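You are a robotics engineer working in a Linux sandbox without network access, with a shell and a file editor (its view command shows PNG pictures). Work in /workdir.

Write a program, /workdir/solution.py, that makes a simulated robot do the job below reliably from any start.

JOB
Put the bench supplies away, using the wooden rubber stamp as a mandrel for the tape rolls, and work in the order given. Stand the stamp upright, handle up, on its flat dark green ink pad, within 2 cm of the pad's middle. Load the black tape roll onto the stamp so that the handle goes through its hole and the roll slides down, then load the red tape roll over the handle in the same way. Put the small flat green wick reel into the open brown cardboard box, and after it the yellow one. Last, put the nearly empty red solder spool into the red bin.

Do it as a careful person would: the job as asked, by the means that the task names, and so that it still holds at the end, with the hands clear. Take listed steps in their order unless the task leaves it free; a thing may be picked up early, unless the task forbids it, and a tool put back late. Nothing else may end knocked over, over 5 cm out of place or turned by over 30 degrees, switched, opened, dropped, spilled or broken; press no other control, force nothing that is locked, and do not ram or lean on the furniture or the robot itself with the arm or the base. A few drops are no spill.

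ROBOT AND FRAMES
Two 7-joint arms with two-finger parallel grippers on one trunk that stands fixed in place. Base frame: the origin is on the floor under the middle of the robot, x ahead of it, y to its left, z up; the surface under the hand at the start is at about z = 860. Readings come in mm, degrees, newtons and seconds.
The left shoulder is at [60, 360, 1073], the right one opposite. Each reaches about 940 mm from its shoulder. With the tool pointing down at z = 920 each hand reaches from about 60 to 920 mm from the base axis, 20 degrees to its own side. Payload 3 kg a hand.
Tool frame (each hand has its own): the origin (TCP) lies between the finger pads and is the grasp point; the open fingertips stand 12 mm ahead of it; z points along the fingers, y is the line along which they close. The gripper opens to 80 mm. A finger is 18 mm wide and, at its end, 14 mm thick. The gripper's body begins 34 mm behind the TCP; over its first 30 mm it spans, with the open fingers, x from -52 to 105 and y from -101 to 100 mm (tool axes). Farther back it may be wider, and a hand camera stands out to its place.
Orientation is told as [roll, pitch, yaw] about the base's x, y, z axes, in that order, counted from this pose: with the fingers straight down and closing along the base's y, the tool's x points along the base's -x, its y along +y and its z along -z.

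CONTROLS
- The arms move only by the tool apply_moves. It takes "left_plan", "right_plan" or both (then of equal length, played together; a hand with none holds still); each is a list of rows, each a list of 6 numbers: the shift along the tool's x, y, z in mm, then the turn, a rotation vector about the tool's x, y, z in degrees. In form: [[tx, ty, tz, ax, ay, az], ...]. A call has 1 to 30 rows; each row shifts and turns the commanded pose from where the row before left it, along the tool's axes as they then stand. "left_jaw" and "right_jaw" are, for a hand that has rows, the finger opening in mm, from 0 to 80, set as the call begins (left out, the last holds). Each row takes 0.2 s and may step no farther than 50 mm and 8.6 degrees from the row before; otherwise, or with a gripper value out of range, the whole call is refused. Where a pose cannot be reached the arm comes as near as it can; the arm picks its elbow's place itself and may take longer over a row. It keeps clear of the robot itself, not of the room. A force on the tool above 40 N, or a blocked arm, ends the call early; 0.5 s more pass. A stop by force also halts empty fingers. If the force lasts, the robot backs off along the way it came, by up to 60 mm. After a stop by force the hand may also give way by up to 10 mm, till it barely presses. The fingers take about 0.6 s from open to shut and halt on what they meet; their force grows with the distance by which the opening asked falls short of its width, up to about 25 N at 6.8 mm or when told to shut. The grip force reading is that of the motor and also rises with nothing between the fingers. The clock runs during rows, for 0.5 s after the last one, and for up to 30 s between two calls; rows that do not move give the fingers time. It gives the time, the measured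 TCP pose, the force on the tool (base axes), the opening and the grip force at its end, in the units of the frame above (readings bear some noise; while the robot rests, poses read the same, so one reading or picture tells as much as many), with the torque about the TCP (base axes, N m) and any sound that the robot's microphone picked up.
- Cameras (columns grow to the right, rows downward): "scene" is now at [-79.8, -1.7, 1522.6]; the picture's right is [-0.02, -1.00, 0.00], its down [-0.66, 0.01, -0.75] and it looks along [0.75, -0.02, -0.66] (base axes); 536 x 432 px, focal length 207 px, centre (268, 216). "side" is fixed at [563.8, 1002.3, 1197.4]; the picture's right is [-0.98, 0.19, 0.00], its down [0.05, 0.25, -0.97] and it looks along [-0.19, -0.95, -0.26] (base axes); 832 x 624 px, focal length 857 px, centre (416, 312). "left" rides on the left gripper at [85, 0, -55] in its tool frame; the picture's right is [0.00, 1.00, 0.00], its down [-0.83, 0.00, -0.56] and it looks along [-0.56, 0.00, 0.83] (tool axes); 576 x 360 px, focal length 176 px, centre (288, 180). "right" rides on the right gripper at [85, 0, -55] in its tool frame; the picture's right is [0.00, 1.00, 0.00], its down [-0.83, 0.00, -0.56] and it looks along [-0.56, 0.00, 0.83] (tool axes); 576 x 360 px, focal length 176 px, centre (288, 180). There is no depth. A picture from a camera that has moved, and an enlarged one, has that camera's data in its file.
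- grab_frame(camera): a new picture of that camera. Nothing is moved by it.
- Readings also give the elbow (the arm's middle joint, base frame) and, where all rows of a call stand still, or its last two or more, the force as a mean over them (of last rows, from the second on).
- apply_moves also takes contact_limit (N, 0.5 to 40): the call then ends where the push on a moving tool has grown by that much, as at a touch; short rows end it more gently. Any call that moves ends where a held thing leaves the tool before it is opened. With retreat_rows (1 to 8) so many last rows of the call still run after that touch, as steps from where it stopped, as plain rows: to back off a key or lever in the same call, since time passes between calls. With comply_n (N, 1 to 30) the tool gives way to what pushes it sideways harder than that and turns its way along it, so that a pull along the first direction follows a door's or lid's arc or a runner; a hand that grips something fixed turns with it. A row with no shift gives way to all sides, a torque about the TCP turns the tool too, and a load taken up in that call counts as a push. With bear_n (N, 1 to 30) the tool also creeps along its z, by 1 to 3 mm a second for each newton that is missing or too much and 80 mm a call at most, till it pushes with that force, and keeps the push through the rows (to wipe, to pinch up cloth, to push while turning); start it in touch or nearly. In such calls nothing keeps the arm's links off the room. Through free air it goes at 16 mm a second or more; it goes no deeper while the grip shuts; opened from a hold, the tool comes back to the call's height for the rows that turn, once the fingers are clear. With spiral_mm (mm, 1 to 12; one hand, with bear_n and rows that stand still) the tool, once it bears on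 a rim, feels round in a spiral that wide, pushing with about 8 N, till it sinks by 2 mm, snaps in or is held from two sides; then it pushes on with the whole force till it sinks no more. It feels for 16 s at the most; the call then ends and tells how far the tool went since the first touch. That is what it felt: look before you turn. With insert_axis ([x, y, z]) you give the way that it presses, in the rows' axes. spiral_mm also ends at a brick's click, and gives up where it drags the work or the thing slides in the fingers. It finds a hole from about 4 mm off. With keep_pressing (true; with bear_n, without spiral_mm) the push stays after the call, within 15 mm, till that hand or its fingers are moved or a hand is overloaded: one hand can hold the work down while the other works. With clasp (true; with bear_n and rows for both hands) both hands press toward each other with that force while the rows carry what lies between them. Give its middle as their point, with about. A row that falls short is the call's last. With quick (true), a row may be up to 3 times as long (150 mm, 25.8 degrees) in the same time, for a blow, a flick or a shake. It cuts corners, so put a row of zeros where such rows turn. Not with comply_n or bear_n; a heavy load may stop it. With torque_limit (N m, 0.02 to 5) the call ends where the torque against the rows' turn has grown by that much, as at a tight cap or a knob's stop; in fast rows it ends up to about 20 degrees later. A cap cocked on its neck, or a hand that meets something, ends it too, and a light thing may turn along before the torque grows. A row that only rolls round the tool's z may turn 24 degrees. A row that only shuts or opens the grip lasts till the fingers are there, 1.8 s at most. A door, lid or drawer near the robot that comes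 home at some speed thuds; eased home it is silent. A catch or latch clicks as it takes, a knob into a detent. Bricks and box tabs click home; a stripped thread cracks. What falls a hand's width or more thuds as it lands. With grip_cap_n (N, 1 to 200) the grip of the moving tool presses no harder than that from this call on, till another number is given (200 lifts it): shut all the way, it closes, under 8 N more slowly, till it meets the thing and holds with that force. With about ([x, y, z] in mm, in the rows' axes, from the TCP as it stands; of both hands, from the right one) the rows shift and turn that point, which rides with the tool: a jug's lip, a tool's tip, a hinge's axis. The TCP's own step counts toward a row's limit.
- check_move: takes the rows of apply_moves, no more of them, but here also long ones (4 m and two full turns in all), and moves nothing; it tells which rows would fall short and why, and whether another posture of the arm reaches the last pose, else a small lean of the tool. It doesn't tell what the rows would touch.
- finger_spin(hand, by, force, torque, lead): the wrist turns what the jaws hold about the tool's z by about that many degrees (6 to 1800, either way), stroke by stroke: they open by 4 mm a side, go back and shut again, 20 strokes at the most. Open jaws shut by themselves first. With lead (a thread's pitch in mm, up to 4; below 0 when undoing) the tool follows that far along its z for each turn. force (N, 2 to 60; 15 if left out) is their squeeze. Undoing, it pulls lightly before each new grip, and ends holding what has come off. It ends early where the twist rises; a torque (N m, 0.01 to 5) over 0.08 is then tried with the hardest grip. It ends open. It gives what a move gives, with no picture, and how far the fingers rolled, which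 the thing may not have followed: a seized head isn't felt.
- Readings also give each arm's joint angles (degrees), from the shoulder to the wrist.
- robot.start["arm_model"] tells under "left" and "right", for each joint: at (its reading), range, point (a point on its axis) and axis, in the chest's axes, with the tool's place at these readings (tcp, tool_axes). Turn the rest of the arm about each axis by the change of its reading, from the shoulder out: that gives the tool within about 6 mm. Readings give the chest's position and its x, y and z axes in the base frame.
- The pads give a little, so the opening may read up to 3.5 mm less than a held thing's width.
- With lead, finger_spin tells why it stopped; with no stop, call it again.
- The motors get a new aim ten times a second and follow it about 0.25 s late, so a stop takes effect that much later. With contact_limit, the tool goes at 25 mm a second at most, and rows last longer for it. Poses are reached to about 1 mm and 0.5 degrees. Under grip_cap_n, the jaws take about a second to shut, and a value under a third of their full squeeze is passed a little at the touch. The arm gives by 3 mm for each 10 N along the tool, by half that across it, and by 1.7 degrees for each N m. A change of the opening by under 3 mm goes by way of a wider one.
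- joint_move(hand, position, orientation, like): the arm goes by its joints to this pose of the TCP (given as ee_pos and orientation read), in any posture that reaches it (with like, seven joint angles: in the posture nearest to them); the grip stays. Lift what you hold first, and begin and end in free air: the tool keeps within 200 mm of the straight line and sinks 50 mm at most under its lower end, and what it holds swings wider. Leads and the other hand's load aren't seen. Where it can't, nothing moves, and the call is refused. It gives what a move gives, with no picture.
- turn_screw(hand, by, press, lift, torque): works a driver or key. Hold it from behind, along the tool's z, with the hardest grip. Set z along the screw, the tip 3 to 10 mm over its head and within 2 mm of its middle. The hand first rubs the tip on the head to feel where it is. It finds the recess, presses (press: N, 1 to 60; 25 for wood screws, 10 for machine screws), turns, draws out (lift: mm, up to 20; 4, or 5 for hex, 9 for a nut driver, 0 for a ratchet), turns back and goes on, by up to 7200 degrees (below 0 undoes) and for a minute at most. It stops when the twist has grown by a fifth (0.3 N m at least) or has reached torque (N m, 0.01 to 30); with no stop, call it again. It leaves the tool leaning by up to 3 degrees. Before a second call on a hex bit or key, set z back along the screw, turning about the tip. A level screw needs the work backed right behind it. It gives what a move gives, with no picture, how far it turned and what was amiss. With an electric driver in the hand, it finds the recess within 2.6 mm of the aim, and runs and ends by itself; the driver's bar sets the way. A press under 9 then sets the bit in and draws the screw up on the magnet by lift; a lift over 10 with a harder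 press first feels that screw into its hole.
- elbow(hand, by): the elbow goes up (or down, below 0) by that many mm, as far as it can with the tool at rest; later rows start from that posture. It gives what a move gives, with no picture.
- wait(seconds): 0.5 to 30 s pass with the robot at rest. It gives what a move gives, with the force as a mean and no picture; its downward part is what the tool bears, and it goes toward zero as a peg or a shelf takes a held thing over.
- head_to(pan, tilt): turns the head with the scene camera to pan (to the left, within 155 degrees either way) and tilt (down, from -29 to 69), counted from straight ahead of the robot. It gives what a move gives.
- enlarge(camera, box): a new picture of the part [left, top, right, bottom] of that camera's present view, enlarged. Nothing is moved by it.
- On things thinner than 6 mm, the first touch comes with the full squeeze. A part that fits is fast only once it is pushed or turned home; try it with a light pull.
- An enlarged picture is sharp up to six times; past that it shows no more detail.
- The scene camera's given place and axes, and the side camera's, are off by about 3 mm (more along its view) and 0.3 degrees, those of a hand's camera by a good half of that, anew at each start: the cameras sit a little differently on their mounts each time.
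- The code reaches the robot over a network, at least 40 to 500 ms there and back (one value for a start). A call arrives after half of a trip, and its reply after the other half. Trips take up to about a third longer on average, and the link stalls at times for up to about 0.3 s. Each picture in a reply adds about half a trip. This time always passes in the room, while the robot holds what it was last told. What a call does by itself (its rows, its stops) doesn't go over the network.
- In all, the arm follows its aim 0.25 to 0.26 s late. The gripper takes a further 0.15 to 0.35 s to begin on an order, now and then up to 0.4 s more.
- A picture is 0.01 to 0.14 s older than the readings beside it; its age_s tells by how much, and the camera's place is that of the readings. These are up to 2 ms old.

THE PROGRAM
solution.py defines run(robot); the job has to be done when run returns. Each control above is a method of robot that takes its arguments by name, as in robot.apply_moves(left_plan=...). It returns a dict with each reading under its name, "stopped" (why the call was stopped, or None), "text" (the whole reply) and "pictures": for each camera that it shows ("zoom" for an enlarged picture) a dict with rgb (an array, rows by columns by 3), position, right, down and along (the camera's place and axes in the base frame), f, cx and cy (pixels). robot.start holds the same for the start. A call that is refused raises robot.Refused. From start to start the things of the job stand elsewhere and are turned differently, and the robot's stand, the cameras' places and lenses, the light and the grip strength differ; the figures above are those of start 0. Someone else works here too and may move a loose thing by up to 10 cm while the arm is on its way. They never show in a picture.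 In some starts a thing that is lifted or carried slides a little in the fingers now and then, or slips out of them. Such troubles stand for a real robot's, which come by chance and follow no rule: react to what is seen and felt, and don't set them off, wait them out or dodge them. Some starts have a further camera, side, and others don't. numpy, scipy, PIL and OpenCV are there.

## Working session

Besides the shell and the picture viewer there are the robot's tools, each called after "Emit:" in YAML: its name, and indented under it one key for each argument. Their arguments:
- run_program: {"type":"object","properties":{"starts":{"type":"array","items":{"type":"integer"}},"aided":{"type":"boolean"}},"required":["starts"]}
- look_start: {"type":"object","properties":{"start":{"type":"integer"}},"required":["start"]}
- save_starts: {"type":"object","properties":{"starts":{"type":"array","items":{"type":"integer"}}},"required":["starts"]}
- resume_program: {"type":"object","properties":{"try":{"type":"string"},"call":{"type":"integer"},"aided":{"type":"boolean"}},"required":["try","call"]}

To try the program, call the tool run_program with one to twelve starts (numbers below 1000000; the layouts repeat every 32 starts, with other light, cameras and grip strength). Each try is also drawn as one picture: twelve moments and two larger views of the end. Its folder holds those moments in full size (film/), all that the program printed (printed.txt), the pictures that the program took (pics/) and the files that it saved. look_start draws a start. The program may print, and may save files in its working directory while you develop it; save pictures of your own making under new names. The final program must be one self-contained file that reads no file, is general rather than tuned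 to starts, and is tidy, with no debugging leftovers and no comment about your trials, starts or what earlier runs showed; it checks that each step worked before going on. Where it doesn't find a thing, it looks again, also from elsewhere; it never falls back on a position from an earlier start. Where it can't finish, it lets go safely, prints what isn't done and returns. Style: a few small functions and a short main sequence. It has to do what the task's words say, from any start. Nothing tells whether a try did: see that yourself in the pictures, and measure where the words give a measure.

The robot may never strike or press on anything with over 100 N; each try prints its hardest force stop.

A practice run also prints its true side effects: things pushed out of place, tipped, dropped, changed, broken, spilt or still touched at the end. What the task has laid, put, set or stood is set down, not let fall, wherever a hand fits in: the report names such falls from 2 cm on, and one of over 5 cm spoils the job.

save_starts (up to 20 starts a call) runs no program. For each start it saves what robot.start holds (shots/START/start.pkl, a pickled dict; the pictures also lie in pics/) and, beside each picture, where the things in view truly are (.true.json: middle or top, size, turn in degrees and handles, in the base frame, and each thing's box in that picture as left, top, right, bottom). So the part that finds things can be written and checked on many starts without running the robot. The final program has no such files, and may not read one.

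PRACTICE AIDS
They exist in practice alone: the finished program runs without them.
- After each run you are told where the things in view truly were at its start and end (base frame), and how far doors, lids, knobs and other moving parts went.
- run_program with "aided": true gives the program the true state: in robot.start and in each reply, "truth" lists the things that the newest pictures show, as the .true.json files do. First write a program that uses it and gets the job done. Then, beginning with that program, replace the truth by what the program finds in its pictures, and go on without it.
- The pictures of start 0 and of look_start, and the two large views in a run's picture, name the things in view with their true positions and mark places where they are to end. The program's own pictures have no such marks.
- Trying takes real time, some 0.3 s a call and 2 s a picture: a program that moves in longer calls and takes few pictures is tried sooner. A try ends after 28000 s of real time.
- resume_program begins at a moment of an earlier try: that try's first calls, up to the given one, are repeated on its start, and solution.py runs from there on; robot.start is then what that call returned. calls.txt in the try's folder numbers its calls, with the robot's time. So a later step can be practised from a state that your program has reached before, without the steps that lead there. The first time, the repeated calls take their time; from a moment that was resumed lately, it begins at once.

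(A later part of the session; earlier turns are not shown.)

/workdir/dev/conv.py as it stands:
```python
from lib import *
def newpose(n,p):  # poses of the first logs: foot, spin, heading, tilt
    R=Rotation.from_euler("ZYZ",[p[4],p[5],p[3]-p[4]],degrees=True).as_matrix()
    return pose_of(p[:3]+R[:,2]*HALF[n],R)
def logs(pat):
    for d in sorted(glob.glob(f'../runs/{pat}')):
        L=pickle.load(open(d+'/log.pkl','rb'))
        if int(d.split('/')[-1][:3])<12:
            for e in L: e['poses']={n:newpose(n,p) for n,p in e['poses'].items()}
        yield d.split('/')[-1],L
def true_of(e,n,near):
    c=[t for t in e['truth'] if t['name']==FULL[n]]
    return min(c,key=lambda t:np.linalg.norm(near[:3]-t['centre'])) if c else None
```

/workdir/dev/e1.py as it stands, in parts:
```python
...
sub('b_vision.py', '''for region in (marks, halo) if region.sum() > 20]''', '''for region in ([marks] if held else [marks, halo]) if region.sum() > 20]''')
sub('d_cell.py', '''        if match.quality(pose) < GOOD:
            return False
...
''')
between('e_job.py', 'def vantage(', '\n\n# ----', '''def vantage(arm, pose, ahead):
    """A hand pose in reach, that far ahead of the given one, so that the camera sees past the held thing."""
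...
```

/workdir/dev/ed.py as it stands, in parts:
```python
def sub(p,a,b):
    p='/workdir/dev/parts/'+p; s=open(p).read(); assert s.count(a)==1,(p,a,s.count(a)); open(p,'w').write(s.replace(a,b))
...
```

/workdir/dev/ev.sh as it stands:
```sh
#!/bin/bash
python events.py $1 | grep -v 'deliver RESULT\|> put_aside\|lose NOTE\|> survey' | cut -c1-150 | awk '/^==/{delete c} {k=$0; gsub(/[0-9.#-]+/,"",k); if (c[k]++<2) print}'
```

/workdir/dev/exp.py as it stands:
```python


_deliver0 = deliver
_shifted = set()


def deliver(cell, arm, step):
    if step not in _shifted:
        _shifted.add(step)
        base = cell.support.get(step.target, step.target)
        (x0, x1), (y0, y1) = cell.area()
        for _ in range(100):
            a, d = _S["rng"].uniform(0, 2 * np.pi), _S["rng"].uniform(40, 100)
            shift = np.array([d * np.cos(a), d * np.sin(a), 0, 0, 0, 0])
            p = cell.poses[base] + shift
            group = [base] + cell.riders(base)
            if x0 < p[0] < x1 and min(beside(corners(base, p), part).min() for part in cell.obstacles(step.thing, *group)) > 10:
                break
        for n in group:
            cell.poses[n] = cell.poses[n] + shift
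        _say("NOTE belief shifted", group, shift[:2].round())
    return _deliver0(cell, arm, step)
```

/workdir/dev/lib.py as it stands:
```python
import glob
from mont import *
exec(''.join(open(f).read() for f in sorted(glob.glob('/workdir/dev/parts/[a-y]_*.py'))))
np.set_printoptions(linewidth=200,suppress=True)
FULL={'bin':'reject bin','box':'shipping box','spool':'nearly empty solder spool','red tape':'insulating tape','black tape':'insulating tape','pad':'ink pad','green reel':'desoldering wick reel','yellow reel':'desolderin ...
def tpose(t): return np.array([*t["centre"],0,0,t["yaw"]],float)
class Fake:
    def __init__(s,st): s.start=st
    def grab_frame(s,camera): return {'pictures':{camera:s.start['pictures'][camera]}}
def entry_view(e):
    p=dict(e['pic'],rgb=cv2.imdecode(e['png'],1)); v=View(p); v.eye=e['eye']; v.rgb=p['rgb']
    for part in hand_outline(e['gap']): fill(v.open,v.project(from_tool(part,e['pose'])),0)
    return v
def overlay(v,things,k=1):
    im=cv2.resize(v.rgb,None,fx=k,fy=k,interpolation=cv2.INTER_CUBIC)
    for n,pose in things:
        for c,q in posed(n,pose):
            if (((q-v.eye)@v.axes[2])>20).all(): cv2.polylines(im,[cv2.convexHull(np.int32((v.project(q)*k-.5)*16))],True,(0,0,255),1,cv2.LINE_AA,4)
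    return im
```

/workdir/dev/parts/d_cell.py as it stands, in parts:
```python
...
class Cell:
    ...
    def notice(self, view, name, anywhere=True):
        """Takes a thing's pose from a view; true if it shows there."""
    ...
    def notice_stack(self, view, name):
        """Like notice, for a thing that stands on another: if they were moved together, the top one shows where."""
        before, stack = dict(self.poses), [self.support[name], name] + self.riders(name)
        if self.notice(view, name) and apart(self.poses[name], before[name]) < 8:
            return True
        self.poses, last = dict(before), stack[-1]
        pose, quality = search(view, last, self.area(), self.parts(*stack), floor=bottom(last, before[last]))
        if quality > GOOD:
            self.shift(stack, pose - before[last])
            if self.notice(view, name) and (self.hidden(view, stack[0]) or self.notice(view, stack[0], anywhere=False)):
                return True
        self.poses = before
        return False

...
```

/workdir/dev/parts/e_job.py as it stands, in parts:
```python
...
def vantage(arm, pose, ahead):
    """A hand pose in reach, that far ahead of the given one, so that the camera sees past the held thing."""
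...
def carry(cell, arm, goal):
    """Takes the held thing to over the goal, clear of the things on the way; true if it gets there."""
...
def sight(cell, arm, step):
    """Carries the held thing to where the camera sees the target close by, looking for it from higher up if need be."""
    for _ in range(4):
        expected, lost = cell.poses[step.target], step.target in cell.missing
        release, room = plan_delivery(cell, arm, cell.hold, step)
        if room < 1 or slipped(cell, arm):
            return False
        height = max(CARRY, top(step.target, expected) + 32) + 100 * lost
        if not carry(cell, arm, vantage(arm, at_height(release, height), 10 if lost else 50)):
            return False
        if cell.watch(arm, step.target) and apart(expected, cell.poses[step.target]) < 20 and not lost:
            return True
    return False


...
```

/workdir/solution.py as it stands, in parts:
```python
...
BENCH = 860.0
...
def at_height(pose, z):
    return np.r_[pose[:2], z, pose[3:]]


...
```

```bash
cd /workdir/dev; awk '/#24 /,/#36 /' ../runs/024_start137/printed.txt | grep -v '^$' | cut -c1-200 | head -70; cat moved.py; python moved.py 2>&1 | tail -30
```

```text
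 104.5      look #24 left mount [-0.5  0.6  1.6] n=5 call 68
 104.5      notice stamp True q 0.86 [563.2 264.2 890.    0.   -0.   47.1] ERR [  9.2   1.2 -10. ] tilt 0/0
 104.5      plan_grasp l stamp [563. 264. 888.   0.   0.   8.] open 50 room 34.2 merit 32
 107.2      move l [563.2 264.2 945.    0.    0.    8.2] err [ 0.5 -0.7  0.3  0.  -0.1 -0. ] gap 49.9 F [0.4, -0.2, 0.6] {'jaw': 50} 
 110.2      move l [563.2 264.2 887.8   0.    0.    8.2] err [ 1.8  2.   8.3  0.  -0.1 -0. ] gap 49.9 F [0.0, -0.6, 0.2] {'step': 5, 'contact_limit': 6} STOP stopped in row 12 (left hand): the force o
 110.2    pick RESULT False ['stamp']
 110.2    plan_grasp l stamp [563. 264. 888.   0.   0.  36.] open 50 room 45.0 merit 32
 110.2  attempt RESULT None ['stamp']
 110.2  > attempt ['stamp']
 110.2    plan_grasp l stamp [563. 264. 888.   0.   0.  36.] open 50 room 45.0 merit 32
 110.2    plan_grasp r stamp None open 50 room -100.0 merit -1000
 110.2    > pick ['stamp']
 110.2      plan_grasp l stamp [563. 264. 888.   0.   0.  36.] open 50 room 45.0 merit 32
 113.0      move l [ 565.   266.2 1000.     0.    -0.1    8.2] err [-1.1 -1.6  0.3  0.   0.   0. ] gap 49.9 F [-0.7, 0.5, 0.3] {'step': 20} 
 114.4      move l [ 563.2  264.2 1000.     0.     0.    36.2] err [ 0.9  0.7 -0.2  0.2  0.2  0.2] gap 79.8 F [0.0, 0.1, 0.1] {'jaw': 80} 
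 114.4      look #25 left mount [-0.5  0.7  1.5] n=6 call 73
 114.4      notice stamp True q 0.89 [557.9 266.4 890.    0.   -0.   49.5] ERR [  3.9   3.4 -10. ] tilt 0/0
 114.4      look #26 left mount [-0.5  0.6  1.4] n=7 call 74
 114.4      notice stamp True q 0.89 [558.  266.4 890.    0.   -0.   50.1] ERR [  4.    3.4 -10. ] tilt 0/0
 114.4      plan_grasp l stamp [558. 266. 888.   0.   0.  36.] open 50 room 50.0 merit 32
 117.6      move l [558.  266.4 945.    0.    0.   36.4] err [ 0.4  0.1  0.9 -0.1 -0.2 -0.3] gap 49.7 F [0.2, -1.0, 0.6] {'jaw': 50} 
 117.6      look #27 left mount [-0.5  0.6  1.4] n=7 call 76
 117.6      notice stamp True q 0.84 [561.4 268.6 890.    0.   -0.   49.1] ERR [  7.4   5.6 -10. ] tilt 0/0
 117.6      look #28 left mount [-0.5  0.6  1.4] n=7 call 77
 117.6      notice stamp True q 0.84 [561.8 268.8 890.    0.   -0.   49. ] ERR [  7.8   5.8 -10. ] tilt 0/0
 117.6      plan_grasp l stamp [562. 269. 888.   0.   0.  37.] open 50 room 48.0 merit 32
 120.4      move l [561.8 268.8 945.    0.    0.   36.7] err [ 0.4  0.1 -0.7 -0.1 -0.2 -0.1] gap 49.7 F [-0.4, 0.8, -0.3] {'jaw': 50} 
 123.4      move l [561.8 268.8 887.8   0.    0.   36.7] err [-0.3  0.2  8.1  0.2  0.2 -0. ] gap 49.7 F [-0.1, -0.2, 0.2] {'step': 5, 'contact_limit': 6} STOP stopped in row 12 (left hand): the force 
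 123.4    pick RESULT False ['stamp']
 123.4    plan_grasp l stamp [562. 269. 888.   0.   0. -19.] open 50 room 23.1 merit 32
 123.4  attempt RESULT None ['stamp']
 123.4  > attempt ['stamp']
 123.4    plan_grasp l stamp [562. 269. 888.   0.   0. -19.] open 50 room 23.1 merit 32
 123.4    plan_grasp r stamp None open 50 room -100.0 merit -1000
 123.4    > pick ['stamp']
 123.4      plan_grasp l stamp [562. 269. 888.   0.   0. -19.] open 50 room 23.1 merit 32
 125.9      move l [ 561.5  269.  1000.     0.2    0.2   36.7] err [-0.6 -1.1  0.5  0.  -0.1  0. ] gap 49.7 F [0.3, 0.2, -0.3] {'step': 20} 
 128.1      move l [ 561.8  268.8 1000.     0.     0.   -19.3] err [ 0.3  2.  -2.  -0.4  0.3 -0.1] gap 80.0 F [0.2, 0.3, 0.3] {'jaw': 80} 
 128.1      look #29 left mount [-0.5  0.6  1.4] n=7 call 82
 128.1      notice stamp True q 0.91 [560.1 260.2 890.    0.   -0.   47. ] ERR [  6.1  -2.8 -10. ] tilt 0/0
 128.1      look #30 left mount [-0.5  0.6  1.4] n=7 call 83
 128.1      notice stamp True q 0.91 [560.1 260.2 890.    0.   -0.   45.7] ERR [  6.1  -2.8 -10. ] tilt 0/0
 128.1      plan_grasp l stamp [560. 260. 888.   0.   0. -20.] open 50 room 23.7 merit 32
 130.9      move l [ 560.1  260.2 1000.     0.     0.   -20.3] err [-1.4 -0.   0.3  0.3 -0.1  0.7] gap 80.0 F [-0.1, 0.8, 0.4] {'jaw': 80} 
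 131.9      move l [560.1 260.2 945.    0.    0.  -20.3] err [ 0.  -1.2 -1.1 -0.2  0.  -0.4] gap 50.1 F [0.0, 0.0, 0.2] {'jaw': 50} 
 131.9      look #31 left mount [-0.5  0.6  1.4] n=7 call 86
 131.9      notice stamp True q 0.86 [562.9 259.9 890.    0.   -0.   45.4] ERR [  8.9  -3.1 -10. ] tilt 0/0
 131.9      look #32 left mount [-0.5  0.6  1.4] n=7 call 87
 131.9      notice stamp True q 0.86 [562.9 260.1 890.    0.   -0.   46.2] ERR [  8.9  -2.9 -10. ] tilt 0/0
 131.9      plan_grasp l stamp [563. 260. 888.   0.   0. -20.] open 50 room 22.3 merit 32
 134.4      move l [562.9 260.1 945.    0.    0.  -20.2] err [1.6 0.1 0.7 0.2 0.1 0.1] gap 50.1 F [0.6, 0.0, 0.1] {'jaw': 50} 
 137.5      move l [562.9 260.1 887.8   0.    0.  -20.2] err [ 0.7 -0.5  8.4 -0.2 -0.1  0. ] gap 50.1 F [0.0, -0.5, 0.3] {'step': 5, 'contact_limit': 6} STOP stopped in row 12 (left hand): the force o
 137.5    pick RESULT False ['stamp']
 137.5    plan_grasp l stamp [563. 260. 888.   0.   0. -48.] open 50 room 22.3 merit 32
 137.5  attempt RESULT None ['stamp']
 137.5  > attempt ['stamp']
 137.5    plan_grasp l stamp [563. 260. 888.   0.   0. -48.] open 50 room 22.3 merit 32
 137.5    plan_grasp r stamp None open 50 room -100.0 merit -1000
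 137.5    > pick ['stamp']
 137.5      plan_grasp l stamp [563. 260. 888.   0.   0. -48.] open 50 room 22.3 merit 32
 140.0      move l [ 563.6  259.6 1000.    -0.2   -0.1  -20.2] err [ 0.8  0.8 -0.2  0.   0.  -0. ] gap 50.1 F [0.2, -0.3, 0.9] {'step': 20} 
 141.5      move l [ 562.9  260.1 1000.     0.     0.   -48.2] err [-1.1 -0.3  0.1  0.   0.1 -0.1] gap 79.9 F [-0.2, 0.5, -0.2] {'jaw': 80} 
 141.5      look #33 left mount [-0.5  0.6  1.4] n=7 call 92
 141.5      notice stamp True q 0.92 [558.4 258.9 890.    0.   -0.   48.9] ERR [  4.4  -4.1 -10. ] tilt 0/0
 141.5      look #34 left mount [-0.5  0.6  1.4] n=7 call 93
 141.5      notice stamp True q 0.93 [558.5 258.9 890.    0.    0.   48.6] ERR [  4.5  -4.1 -10. ] tilt 0/0
 141.5      plan_grasp l stamp [558. 259. 888.   0.   0. -48.] open 50 room 25.7 merit 32
 144.4      move l [558.5 258.9 945.    0.    0.  -48.5] err [-0.1 -1.   0.2  0.   0.1  0.2] gap 50.0 F [-0.6, 0.5, 0.0] {'jaw': 50} 
 144.4      look #35 left mount [-0.5  0.6  1.4] n=7 call 95
 144.4      notice stamp True q 0.87 [560.5 256.4 890.    0.   -0.   49.2] ERR [  6.5  -6.6 -10. ] tilt 0/0
from conv import *
import sys
for run,L in logs(sys.argv[1]):
    last={}; held=set()
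    for i,e in enumerate(L):
        if e['held']: held.add(e['held'])
        for n,p in e['poses'].items():
            if n=='panel' or n in held or n in e['unsure']: continue
            if n in last and apart(p,last[n])>15: print(run,i,n,last[n][:2].round(),'->',p[:2].round(),'clock',e['clock'],'held',e['held'])
            last[n]=p
Traceback (most recent call last):
  File "/workdir/dev/moved.py", line 3, in <module>
    for run,L in logs(sys.argv[1]):
                      ~~~~~~~~^^^
IndexError: list index out of range
```

```bash
cd /workdir/dev; ls ../runs | sed 's/_start.*//' | sort | uniq -c | tr '\n' ' '; for r in 005 006 007 008 009 010 012 013 014 015 016 017 018 019 020 021 022; do python moved.py $r 2>/dev/null | head -20; done
```

```text
      1 003       1 004       6 005       3 006       4 007       2 008       1 009      10 010       1 011       4 012       2 013       2 014       4 015       2 016       6 017       4 018       2 019       1 020      10 021       4 022       4 023       6 024 
```

```bash
cd /workdir/dev; cat conv.py; python moved.py 021; python moved.py 017; python moved.py 010; cat slips.py | head -30
```

```text
from lib import *
def newpose(n,p):  # poses of the first logs: foot, spin, heading, tilt
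    R=Rotation.from_euler("ZYZ",[p[4],p[5],p[3]-p[4]],degrees=True).as_matrix()
    return pose_of(p[:3]+R[:,2]*HALF[n],R)
def logs(pat):
    for d in sorted(glob.glob(f'../runs/{pat}')):
        L=pickle.load(open(d+'/log.pkl','rb'))
        if int(d.split('/')[-1][:3])<12:
            for e in L: e['poses']={n:newpose(n,p) for n,p in e['poses'].items()}
        yield d.split('/')[-1],L
def true_of(e,n,near):
    c=[t for t in e['truth'] if t['name']==FULL[n]]
    return min(c,key=lambda t:np.linalg.norm(near[:3]-t['centre'])) if c else None
import sys,glob,re
for d in sorted(glob.glob(f'/workdir/runs/{sys.argv[1]}_start*')):
    L=[re.sub(r'\s+',' ',l).strip() for l in open(d+'/printed.txt') if l.strip()]
    out=[];n=0
    for i,l in enumerate(L):
        if 'pick RESULT True' in l:
            n+=1; name=re.search(r"'([^']*)'",l)[1]; t0=float(l.split()[0]); gap=re.search(r'gap ([\d.]+)',L[i-1]); out.append(f"{name[:3]}{gap and gap[1]}")
        if 'the held thing' in l:
            m=re.search(r'\[(.*?)\] err',l)[1].split()
            out[-1]+=f"**SLIP(+{float(l.split()[0])-t0:.1f}s z{m[2]} {re.search(r'row .',l)[0]})"
    print(d.split('/')[-1],' '.join(out))
```

```bash
cd /workdir/dev; for r in 005 006 007 008 009 010 012 013 014 015 016 017 018 019 020 021 022; do python moved.py "${r}_*" 2>/dev/null | head -8; done; python slips.py '02[134]'; python slips.py '01[47]'
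```

```text
015_start15 11 black tape [640. 412.] -> [593. 437.] clock 59.3 held None
015_start15 12 black tape [593. 437.] -> [578. 445.] clock 59.3 held None
019_start39 9 stamp [573. -25.] -> [553. 135.] clock 76.3 held None
019_start39 47 yellow reel [ 463. -279.] -> [ 634. -188.] clock 279.0 held None
019_start39 57 spool [ 458. -158.] -> [ 493. -345.] clock 347.6 held None
021_start84 11 black tape [683. 288.] -> [618. 303.] clock 50.1 held None
021_start85 17 red tape [489. 270.] -> [485. 213.] clock 83.6 held None
022_start100 5 pad [693. -15.] -> [649. -75.] clock 26.2 held stamp
022_start100 6 pad [649. -75.] -> [693. -16.] clock 26.2 held stamp
022_start100 14 pad [693. -16.] -> [736.  23.] clock 65.6 held black tape
022_start100 17 pad [736.  23.] -> [681. -19.] clock 90.1 held None
022_start100 31 red tape [588. 408.] -> [676. 187.] clock 165.0 held None
022_start100 31 pad [693. -15.] -> [760. -19.] clock 165.0 held None
022_start107 5 pad [663. 124.] -> [635.  50.] clock 37.7 held stamp
022_start107 6 pad [635.  50.] -> [662. 122.] clock 37.7 held stamp
021_start64 sta11.6 bla61.4 red61.4 gre44.2 yel44.3 spo60.0
021_start66 sta10.8 bla59.5 red60.5 gre44.2 yel44.3 spo60.2
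021_start67 sta11.2 bla61.2 red60.6 gre44.6 yel44.9 spo61.1
021_start69 sta10.9 bla60.8**SLIP(+4.4s z962.5 row 8) bla61.2**SLIP(+2.6s z962.5 row 6) bla61.2**SLIP(+3.2s z962.5 row 3) bla59.2 red60.6 gre44.0 yel44.0 spo60.8
021_start70 sta11.1 bla59.9 red59.2 gre44.1 yel44.8 spo59.4
021_start72 sta11.1 bla61.3 red60.4 gre44.7 yel45.0 spo61.1
021_start73 sta11.4 bla61.0 red60.7 gre44.3 yel44.9 spo61.8
021_start83 sta11.4 bla60.0 red60.4 gre44.0 yel44.9 spo60.5
021_start84 sta11.4 bla59.8**SLIP(+5.5s z962.5 row 1) bla61.2 red61.2 gre44.6 yel43.8 spo61.1
021_start85 sta11.5 bla61.3 red61.3 gre44.4 yel44.6 spo61.0
023_start100 sta11.2 bla59.7 red60.8 red60.5**SLIP(+5.1s z962.5 row 1) red60.1 sta24.7
023_start107 sta11.3 bla59.3 red60.0 gre44.3 yel44.1 spo60.2
023_start110 sta11.6 bla59.5 red59.0 gre44.5 yel44.3 spo60.9
023_start97 sta11.1 bla61.1 red61.1 gre44.6 yel44.7 spo61.2 spo59.5
024_start100 sta11.0 bla60.0 red60.4 red60.4 gre44.4 yel44.8 spo60.7
024_start131 sta11.1 bla60.6 red60.2 gre44.5 yel44.2 spo60.6
024_start137 sta11.2 bla61.0
024_start143 sta11.1 bla60.5 red60.3 gre44.1 yel44.9 spo58.5
024_start148 sta11.1 bla61.1 sta11.1 bla61.1 red60.0 gre44.5 yel43.9 spo60.9 spo60.0
024_start97 sta11.0 bla61.4 red60.9 gre44.8 yel44.3 spo61.2
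014_start11 sta11.2 bla60.2 red60.6 gre44.5 yel45.0 spo60.6
014_start14 sta11.3 bla59.7 red59.4 gre44.2 yel44.2 spo60.0
017_start12 sta11.1 bla61.4 red60.0 gre44.2 yel44.6 spo58.9
017_start13 sta11.4 bla60.4 red60.5 gre44.1 yel44.7 spo61.1
017_start15 sta11.2 bla59.4 red61.3 gre43.8 yel45.0 spo59.8
017_start16 sta11.0 bla59.1 red59.5 gre44.2 yel44.8 spo58.8
017_start17 sta11.6 bla59.8 red60.5**SLIP(+2.9s z962.5 row 6) red59.7 gre44.1 yel44.8 spo60.3
017_start18 sta11.3 bla60.8 red60.6 gre43.8 yel44.0 spo61.3
```

```bash
cd /workdir/dev; cat > e2.py <<'EOF'
from ed import *
sub('e_job.py', '''        if not carry(cell, arm, vantage(arm, at_height(release, height), 10 if lost else 50)):
''', '''        ahead = (height - BENCH) * np.tan(np.radians(release[4])) if lost else 50
        if not carry(cell, arm, vantage(arm, at_height(release, height), ahead)):
''')
sub('d_cell.py', '''                    self.notice(view, name)
        return not self.missing
''', '''                    self.notice(view, name)
            if "stamp" in self.unsure - self.missing:  # it may have been moved with its pad
                self.notice(view, "pad")
        return not self.missing
''')
EOF
python e2.py; ./build.sh; cat exp.py >> ../solution.py; ./ev.sh 024 | cut -c1-170 | awk '/024_start148/,0' | head -40;  awk '/#12 /,/#22 /' ../runs/024_start148/printed.txt | grep -v '^$' | grep -v plan_grasp | cut -c1-170 | head -70
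```

```text
1137 ../solution.py
== 024_start148 441.3  END cpu 70 looks 75 attempts 9
   stamp #4 |  27.1 NOTE belief shifted ['pad'] [-5. 78.]
   black tape #13 |  74.9 NOTE belief shifted ['pad', 'stamp'] [48. 69.]
   black tape #14 |  81.9 notice stamp False q 0.95 [746.1 -1.6 900.5 0. 0. 76.8] ERR [49.1 68.4 0.5] tilt 0/0
   black tape #14 |  81.9 notice_stack stamp RESULT False
   black tape #16 | BIGERR  104.3 notice stamp True q 0.93 [702.2 -75.4 890. 0. -0. 79.8] ERR [ 5.2 -5.4 -10. ] tilt 0/0
   stamp #17 | BIGERR  116.7 notice stamp True q 0.89 [705.2 -72.4 890. 0. -0. 80.8] ERR [ 8.2 -2.4 -10. ] tilt 0/0
   stamp #18 | BIGERR  116.7 notice stamp True q 0.90 [704.6 -72.5 890. 0. 0. 80.2] ERR [ 7.6 -2.5 -10. ] tilt 0/0
   stamp #22 |  143.4 notice pad False q 0.00 [747.6 -0.4 865.2 0. 0. 57.2] ERR [49.6 68.6 0.2] tilt 0/0
   red tape #37 |  229.8 NOTE belief shifted ['pad', 'stamp', 'black tape'] [ 7. 56.]
   red tape #38 |  236.2 notice stamp False q 0.00 [704. -11.6 900.5 0. 0. 118. ] ERR [ 8. 56.4 0.5] tilt 0/0
   green reel #45 |  278.9 NOTE belief shifted ['box'] [ -8. -69.]
   yellow reel #53 |  319.7 NOTE belief shifted ['box', 'green reel'] [-40. -69.]
   spool #61 |  362.6 NOTE belief shifted ['bin'] [-95. -21.]
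   spool #62 |  367.3 notice bin False q 0.00 [ 450.8 -569.8 877.5 0. 0. 140.7] ERR [-94.2 -21.8 0.5] tilt 0/0
   spool #63 |  372.8 notice bin False q 0.00 [ 450.8 -569.8 877.5 0. 0. 140.7] ERR [-94.2 -21.8 0.5] tilt 0/0
  67.5      look #12 left mount [-0.7 -2.3 -1.1] n=2 call 38
  67.5      notice black tape True q 0.94 [683.  288.3 869.5   0.    0.    0. ] ERR [-0.   0.3  0.5] tilt 0/0
  69.8      move l [683.  288.3 904.    0.    0.  -59.6] err [ 0.5  0.4  0.   0.4 -0.1  0.4] gap 79.7 F [0.3, -0.7, -0.4] {'jaw': 80} 
  72.0      move l [683.  288.3 877.    0.    0.  -59.6] err [-0.7 -0.5 -0.4 -0.1  0.3 -0.2] gap 79.7 F [-0.7, -0.5, -0.3] {'step': 5, 'contact_limit': 6} 
  72.0      look #13 left mount [-0.7 -2.3 -1.1] n=2 call 41
  72.0      notice black tape True q 0.96 [682.6 288.6 869.5   0.    0.    0. ] ERR [-0.4  0.6  0.5] tilt 0/0
  74.9      move l [682.3 287.8 876.6  -0.1   0.3 -59.8] err [ 0.  -0.1  0.1  0.   0.  -0. ] gap 61.1 F [0.3, -0.3, -0.5] {'jaw': 0, 'grip_cap_n': 200} 
  74.9    pick RESULT True ['black tape']
  74.9    NOTE belief shifted ['pad', 'stamp'] [48. 69.]
  74.9    > deliver ['black tape']
  77.7      move l [682.3 287.7 983.7  -0.1   0.3 -59.8] err [-0.4  1.5  1.   0.   0.   0. ] gap 61.1 F [0.0, 0.3, -1.3] {'step': 15} 
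  81.9      move l [771.8  41.4 983.7   0.    0.3  59.2] err [ 1.1  0.2  1.9 -0.2  0.2 -0.1] gap 61.1 F [0.0, -0.1, 0.1] {'step': 30} 
  81.9      look #14 left mount [-0.7 -2.3 -1.1] n=2 call 45
  81.9      notice_held black tape True q 0.95 off [-0.2 -0.   7.2] pitch 2.4 ERR [-0.  -0.3  0.4] tilt 2/0
  81.9      notice stamp False q 0.95 [746.1  -1.6 900.5   0.    0.   76.8] ERR [49.1 68.4  0.5] tilt 0/0
  81.9      search stamp q 0.00
  81.9      notice_stack stamp RESULT False
  81.9    deliver RESULT False ['black tape']
  81.9    > put_aside []
  85.6      move l [652.7 176.1 984.1   0.    2.4  33.8] err [-2.9 -0.1 -0.6  0.3 -0.   0.1] gap 61.1 F [0.2, 0.2, -1.2] {'step': 30} 
  86.7      move l [652.7 176.1 984.1   0.    2.4  33.8] err [ 0.3 -0.6 -0.1 -0.5 -0.   0.1] gap 61.1 F [-0.4, -0.8, 0.2] {'step': 30} 
  86.7      look #15 left mount [-0.7 -2.3 -1.1] n=2 call 48
  86.7      notice_held black tape True q 0.97 off [-1.1 -0.   6.9] pitch 2.7 ERR [0.7 0.9 0.1] tilt 1/2
  86.7      > set_down []
  88.6        move l [652.  175.6 984.    0.    2.7  33.9] err [ 1.1  0.  -0.2 -0.1 -0.   0. ] gap 61.1 F [0.1, 0.0, 0.0] {} 
  94.7        move l [652.  175.6 883.4   0.    2.7  33.9] err [-0.3 -1.2 -1.2  0.3 -0.2  0.1] gap 61.1 F [-0.5, 0.7, -0.1] {'step': 4, 'contact_limit': 3} 
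  95.8        move l [652.  175.6 883.4   0.    2.7  33.9] err [ 1.2  0.6 -0.  -0.1  0.1  0.1] gap 61.1 F [-0.2, -0.4, -0.3] {'step': 4, 'contact_limit': 3} 
  98.5        move l [652.  175.6 864.4   0.    2.7  33.9] err [ 0.1  0.1 13.7 -0.1  0.1 -0. ] gap 61.1 F [-0.3, 0.5, 0.1] {'step': 1, 'contact_limit': 2} STOP stopped in
 100.2        move l [652.1 175.7 878.1  -0.1   2.8  33.9] err [ 0.   0.  -0.1  0.   0.   0. ] gap 69.1 F [0.3, -0.6, 0.6] {'jaw': 69} 
 100.2      set_down RESULT True []
 100.2    put_aside RESULT None []
 100.2  attempt RESULT None ['black tape']
 100.2  > survey ['stamp']
 100.2  lose NOTE stamp
 102.5  move l [ 652.1  175.7 1000.    -0.1    2.8   33.9] err [ 0.4  0.6 -0.4  0.   0.   0. ] gap 69.1 F [0.5, -0.6, 0.1] {'step': 20} 
 104.3  move l [ 720.    -1.6 1030.     0.     0.     0. ] err [-1.  -0.   0.   0.2  0.1 -0.3] gap 80.0 F [-1.0, 0.7, 0.1] {'jaw': 80} 
 104.3  look #16 left mount [-0.3 -2.7 -1.2] n=3 call 56
 104.3  search stamp q 0.93
 104.3  notice stamp True q 0.93 [702.2 -75.4 890.    0.   -0.   79.8] ERR [  5.2  -5.4 -10. ] tilt 0/0
 104.3  survey RESULT True
 104.3  > attempt ['stamp']
 112.4    move l [ 430.  480. 1170.    0.    0.    0.] err [-0.7 -0.2 -2.1 -0.1 -0.1 -0.2] gap 80.0 F [0.8, 1.1, -0.7] {'jaw': 80} 
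 112.4    > pick ['stamp']
 116.7      move r [ 702.2  -75.4 1000.     0.   -10.   -19.1] err [ 0.2 -0.7 -1.8 -0.3  0.  -0. ] gap 80.0 F [-1.0, -0.7, -0.5] {'jaw': 80} 
 116.7      look #17 right mount [-1.  -0.6  3.4] n=4 call 59
 116.7      notice stamp True q 0.89 [705.2 -72.4 890.    0.   -0.   80.8] ERR [  8.2  -2.4 -10. ] tilt 0/0
 116.7      look #18 right mount [-1.1 -0.4  3.2] n=5 call 60
 116.7      notice stamp True q 0.90 [704.6 -72.5 890.    0.    0.   80.2] ERR [  7.6  -2.5 -10. ] tilt 0/0
 121.4      move r [704.6 -72.5 945.    0.  -10.  -19. ] err [ 0.8 -0.8 -1.6  0.1  0.3 -0.2] gap 68.0 F [-0.2, 0.1, -0.1] {'jaw': 50} 
 121.4      look #19 right mount [-1.1 -0.4  3.2] n=5 call 62
 121.4      notice stamp True q 0.80 [699.7 -70.9 898.6   2.9  -0.8  79.7] ERR [ 2.7 -0.9 -1.4] tilt 3/0
 121.4      look #20 right mount [-1.1 -0.4  3.2] n=5 call 63
 121.4      notice stamp True q 0.80 [699.2 -70.8 899.2   2.2  -0.4  78. ] ERR [ 2.2 -0.8 -0.8] tilt 2/0
 126.1      move r [699.1 -70.8 954.6   0.  -10.  -26.7] err [-0.3  0.6  0.1  0.2 -0.1  0.4] gap 49.6 F [0.3, 0.0, 0.4] {'jaw': 50} 
 129.4      move r [699.1 -70.8 898.    0.  -10.  -26.7] err [ 0.5  0.2  1.5  0.1  0.  -0.1] gap 49.6 F [-0.3, 0.1, 0.7] {'step': 5, 'contact_limit': 6} 
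 130.5      move r [699.1 -70.8 898.    0.  -10.  -26.7] err [ 0.5 -0.7 -0.2 -0.4 -0.1 -0. ] gap 49.6 F [0.1, -0.6, 2.7] {'step': 5, 'contact_limit': 6} 
 130.5      look #21 right mount [-1.1 -0.4  3.2] n=5 call 67
 130.5      search stamp q 0.97
 130.5      notice stamp True q 0.97 [699.4 -71.3 899.8   2.5  -1.   80.6] ERR [ 2.4 -1.3 -0.2] tilt 3/0
 139.0      move r [699.6 -71.5 897.8  -0.4 -10.1 -26.7] err [-0.3  0.5  0.2  0.  -0.2  0.1] gap 11.1 F [0.1, -0.5, 2.5] {'jaw': 0, 'grip_cap_n': 12} 
 139.0    pick RESULT True ['stamp']
 139.0    > deliver ['stamp']
 141.5      move r [699.3 -71.  992.9  -0.4 -10.3 -26.6] err [-1.  -0.6 -1.1 -0.1  0.   0. ] gap 11.1 F [0.7, 0.8, -0.6] {'step': 15} 
 143.4      move r [797.8   0.1 992.9   0.  -12.5   0.6] err [ 0.8  0.1  1.   0.4  0.2 -0.2] gap 11.1 F [0.7, -0.8, 0.6] {'step': 30} 
 143.4      look #22 right mount [-1.1 -0.4  3.2] n=5 call 71
```

Emit:
run_program:
  starts: [137,148,161]
  aided: true

```text
start 137: the program ran to its end; ended at 254 s after 176 calls; force stops 0; side effects: none; picture: runs/025_start137/film.png
truly, at the start (base frame, mm): rubber stamp middle [545.0, 81.0, 890.0], turned -131.0 degrees; ink pad middle [554.0, 262.0, 865.0], turned -20.0 degrees; insulating tape middle [698.0, 245.0, 869.0], turned 35.0 degrees; insulating tape middle [697.0, 106.0, 869.0], turned -113.0 degrees; desoldering wick reel middle [461.0, 46.0, 864.0], turned 76.0 degrees; shipping box middle [675.0, -91.0, 880.0], turned -116.0 degrees; desoldering wick reel middle [607.0, 21.0, 864.0], turned -171.0 degrees; nearly empty solder spool middle [492.0, -319.0, 881.0], turned 7.0 degrees; reject bin middle [603.0, -427.0, 877.0], turned 161.0 degrees; belt switch middle [775.0, -345.0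, 924.0], turned to 50.0 degrees (shut 0.0, open 100.0); stopper switch middle [775.0, -400.0, 924.0], turned to 0.0 degrees (shut 0.0, open 90.0); hold-down bar middle [808.0, 191.0, 944.0], slid to -0.1 (shut 0.0, open 14.0); clamp switch middle [775.0, -455.0, 924.0], turned to 0.0 degrees (shut 0.0, open 90.0); stopper rod middle [821.0, 256.0, 917.0], slid to -0.0 (shut 0.0, open 28.0); reset button middle [775.0, -510.0, 917.0], slid to -0.0 (shut 0.0, open 4.0); solar panel middle [872.0, 193.0, 918.0], turned -90.0 degrees
truly, at the end (base frame, mm): rubber stamp middle [553.0, 262.0, 900.0], turned -132.0 degrees; ink pad middle [554.0, 262.0, 865.0], turned -20.0 degrees; insulating tape middle [553.0, 261.0, 893.0], turned 38.0 degrees; insulating tape middle [555.0, 263.0, 912.0], turned -102.0 degrees; desoldering wick reel middle [674.0, -95.0, 868.0], turned 78.0 degrees; shipping box middle [675.0, -91.0, 880.0], turned -116.0 degrees; desoldering wick reel middle [676.0, -91.0, 877.0], turned -170.0 degrees; nearly empty solder spool middle [601.0, -428.0, 885.0], turned 54.0 degrees; reject bin middle [603.0, -427.0, 877.0], turned 161.0 degrees; clamp switch middle [775.0, -455.0, 924.0], turned to 0.0 degrees (shut 0.0, open 90.0); reset button middle [775.0, -510.0, 917.0], slid to -0.0 (shut 0.0, open 4.0); stopper switch middle [775.0, -400.0, 924.0], turned to 0.0 degrees (shut 0.0, open 90.0); main switch middle [775.0, -565.0, 923.0], turned to 90.0 degrees (shut 0.0, open 90.0); emergency stop button middle [775.0, -630.0, 939.0], slid to 0.0 (shut 0.0, open 8.0); belt switch middle [775.0, -345.0, 924.0], turned to 50.0 degrees (shut 0.0, open 100.0)
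truly, parts that move: belt switch turns from 0 (shut) to 100 (open) degrees: 50 at the start, 50 to 50 on the way, 50 at the end; stopper switch turns from 0 (shut) to 90 (open) degrees: 0 at the start, 0 to 0 on the way, 0 at the end; hold-down bar slides from 0 (shut) to 14 (open) mm: -0.1 at the start, -0.1 to -0.1 on the way, -0.1 at the end; clamp switch turns from 0 (shut) to 90 (open) degrees: 0 at the start, 0 to 0 on the way, 0 at the end; stopper rod slides from 0 (shut) to 28 (open) mm: -0 at the start, -0 to -0 on the way, -0 at the end; reset button slides from 0 (shut) to 4 (open) mm: -0 at the start, -0 to -0 on the way, -0 at the end; main switch turns from 0 (shut) to 90 (open) degrees: 90 at the start, 90 to 90 on the way, 90 at the end; emergency stop button slides from 0 (shut) to 8 (open) mm: 0 at the start, 0 to 0 on the way, 0 at the end

start 148: the program ran to its end; ended at 392 s after 220 calls; force stops 0; side effects: none; picture: runs/025_start148/film.png
truly, at the start (base frame, mm): rubber stamp middle [475.0, -101.0, 890.0], turned -96.0 degrees; ink pad middle [698.0, -69.0, 865.0], turned -122.0 degrees; insulating tape middle [683.0, 288.0, 869.0], turned 178.0 degrees; insulating tape middle [598.0, 396.0, 869.0], turned -177.0 degrees; desoldering wick reel middle [567.0, -232.0, 864.0], turned -164.0 degrees; shipping box middle [684.0, -196.0, 880.0], turned 27.0 degrees; desoldering wick reel middle [463.0, 87.0, 864.0], turned -59.0 degrees; nearly empty solder spool middle [480.0, -391.0, 881.0], turned -60.0 degrees; reject bin middle [545.0, -548.0, 877.0], turned -39.0 degrees; belt switch middle [775.0, -345.0, 924.0], turned to 50.0 degrees (shut 0.0, open 100.0); stopper switch middle [775.0, -400.0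, 924.0], turned to 0.0 degrees (shut 0.0, open 90.0); hold-down bar middle [808.0, 191.0, 944.0], slid to -0.1 (shut 0.0, open 14.0); clamp switch middle [775.0, -455.0, 924.0], turned to 0.0 degrees (shut 0.0, open 90.0); reset button middle [775.0, -510.0, 917.0], slid to -0.0 (shut 0.0, open 4.0); main switch middle [775.0, -565.0, 923.0], turned to 90.0 degrees (shut 0.0, open 90.0); solar panel middle [872.0, 193.0, 918.0], turned -90.0 degrees
truly, at the end (base frame, mm): rubber stamp middle [699.0, -69.0, 900.0], turned -101.0 degrees; ink pad middle [698.0, -69.0, 865.0], turned -122.0 degrees; insulating tape middle [697.0, -67.0, 893.0], turned 162.0 degrees; insulating tape middle [701.0, -68.0, 912.0], turned -149.0 degrees; desoldering wick reel middle [684.0, -195.0, 868.0], turned 156.0 degrees; shipping box middle [684.0, -196.0, 880.0], turned 27.0 degrees; desoldering wick reel middle [686.0, -196.0, 877.0], turned -88.0 degrees; nearly empty solder spool middle [547.0, -552.0, 885.0], turned 19.0 degrees; reject bin middle [545.0, -548.0, 877.0], turned -39.0 degrees; clamp switch middle [775.0, -455.0, 924.0], turned to 0.0 degrees (shut 0.0, open 90.0); reset button middle [775.0, -510.0, 917.0], slid to -0.0 (shut 0.0, open 4.0); stopper switch middle [775.0, -400.0, 924.0], turned to 0.0 degrees (shut 0.0, open 90.0); main switch middle [775.0, -565.0, 923.0], turned to 90.0 degrees (shut 0.0, open 90.0); emergency stop button middle [775.0, -630.0, 939.0], slid to 0.0 (shut 0.0, open 8.0); belt switch middle [775.0, -345.0, 924.0], turned to 50.0 degrees (shut 0.0, open 100.0)
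truly, parts that move: belt switch turns from 0 (shut) to 100 (open) degrees: 50 at the start, 50 to 50 on the way, 50 at the end; stopper switch turns from 0 (shut) to 90 (open) degrees: 0 at the start, 0 to 0 on the way, 0 at the end; hold-down bar slides from 0 (shut) to 14 (open) mm: -0.1 at the start, -0.1 to -0.1 on the way, -0.1 at the end; clamp switch turns from 0 (shut) to 90 (open) degrees: 0 at the start, 0 to 0 on the way, 0 at the end; reset button slides from 0 (shut) to 4 (open) mm: -0 at the start, -0 to -0 on the way, -0 at the end; main switch turns from 0 (shut) to 90 (open) degrees: 90 at the start, 90 to 90 on the way, 90 at the end; emergency stop button slides from 0 (shut) to 8 (open) mm: 0 at the start, 0 to 0 on the way, 0 at the end; dross drawer slides from 0 (shut) to 42 (open) mm: 0 at the start, 0 to 0 on the way, 0 at the end

start 161: the program ran to its end; ended at 337 s after 180 calls; force stops 0; side effects: none; picture: runs/025_start161/film.png
truly, at the start (base frame, mm): rubber stamp middle [698.0, -29.0, 890.0], turned -63.0 degrees; ink pad middle [676.0, 78.0, 865.0], turned -118.0 degrees; insulating tape middle [581.0, 230.0, 869.0], turned 132.0 degrees; insulating tape middle [695.0, 265.0, 869.0], turned -86.0 degrees; desoldering wick reel middle [598.0, -35.0, 864.0], turned -4.0 degrees; shipping box middle [657.0, -161.0, 880.0], turned -145.0 degrees; desoldering wick reel middle [497.0, -82.0, 864.0], turned 31.0 degrees; nearly empty solder spool middle [476.0, -257.0, 881.0], turned -149.0 degrees; reject bin middle [561.0, -464.0, 877.0], turned -160.0 degrees; hold-down bar middle [808.0, 141.0, 944.0], slid to -0.1 (shut 0.0, open 14.0); belt switch middle [775.0, -395.0, 924.0], turned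 to 50.0 degrees (shut 0.0, open 100.0); stopper switch middle [775.0, -450.0, 924.0], turned to 0.0 degrees (shut 0.0, open 90.0); solar panel middle [872.0, 143.0, 918.0], turned -90.0 degrees; soldering pallet middle [872.0, 143.0, 914.0], turned -90.0 degrees; clamp switch middle [775.0, -505.0, 924.0], turned to 0.0 degrees (shut 0.0, open 90.0)
truly, at the end (base frame, mm): rubber stamp middle [675.0, 76.0, 900.0], turned -92.0 degrees; ink pad middle [676.0, 78.0, 865.0], turned -118.0 degrees; insulating tape middle [674.0, 77.0, 893.0], turned 149.0 degrees; insulating tape middle [490.0, 228.0, 869.0], turned -86.0 degrees; desoldering wick reel middle [598.0, -35.0, 864.0], turned -4.0 degrees; shipping box middle [657.0, -161.0, 880.0], turned -145.0 degrees; desoldering wick reel middle [497.0, -82.0, 864.0], turned 31.0 degrees; nearly empty solder spool middle [476.0, -257.0, 881.0], turned -149.0 degrees; reject bin middle [561.0, -464.0, 877.0], turned -160.0 degrees; clamp switch middle [775.0, -505.0, 924.0], turned to 0.0 degrees (shut 0.0, open 90.0); stopper switch middle [775.0, -450.0, 924.0], turned to 0.0 degrees (shut 0.0, open 90.0); belt switch middle [775.0, -395.0, 924.0], turned to 50.0 degrees (shut 0.0, open 100.0); reset button middle [775.0, -560.0, 917.0], slid to -0.0 (shut 0.0, open 4.0); main switch middle [775.0, -615.0, 923.0], turned to 90.0 degrees (shut 0.0, open 90.0)
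truly, parts that move: hold-down bar slides from 0 (shut) to 14 (open) mm: -0.1 at the start, -0.1 to -0.1 on the way, -0.1 at the end; belt switch turns from 0 (shut) to 100 (open) degrees: 50 at the start, 50 to 50 on the way, 50 at the end; stopper switch turns from 0 (shut) to 90 (open) degrees: 0 at the start, 0 to 0 on the way, 0 at the end; clamp switch turns from 0 (shut) to 90 (open) degrees: 0 at the start, 0 to 0 on the way, 0 at the end; main switch turns from 0 (shut) to 90 (open) degrees: 90 at the start, 90 to 90 on the way, 90 at the end; reset button slides from 0 (shut) to 4 (open) mm: -0 at the start, -0 to -0 on the way, -0 at the end; dross drawer slides from 0 (shut) to 42 (open) mm: 0 at the start, 0 to 0 on the way, 0 at the end; spares cupboard door turns from 0 (shut) to 110 (open) degrees: 0 at the start, 0 to 0 on the way, 0 at the end
```

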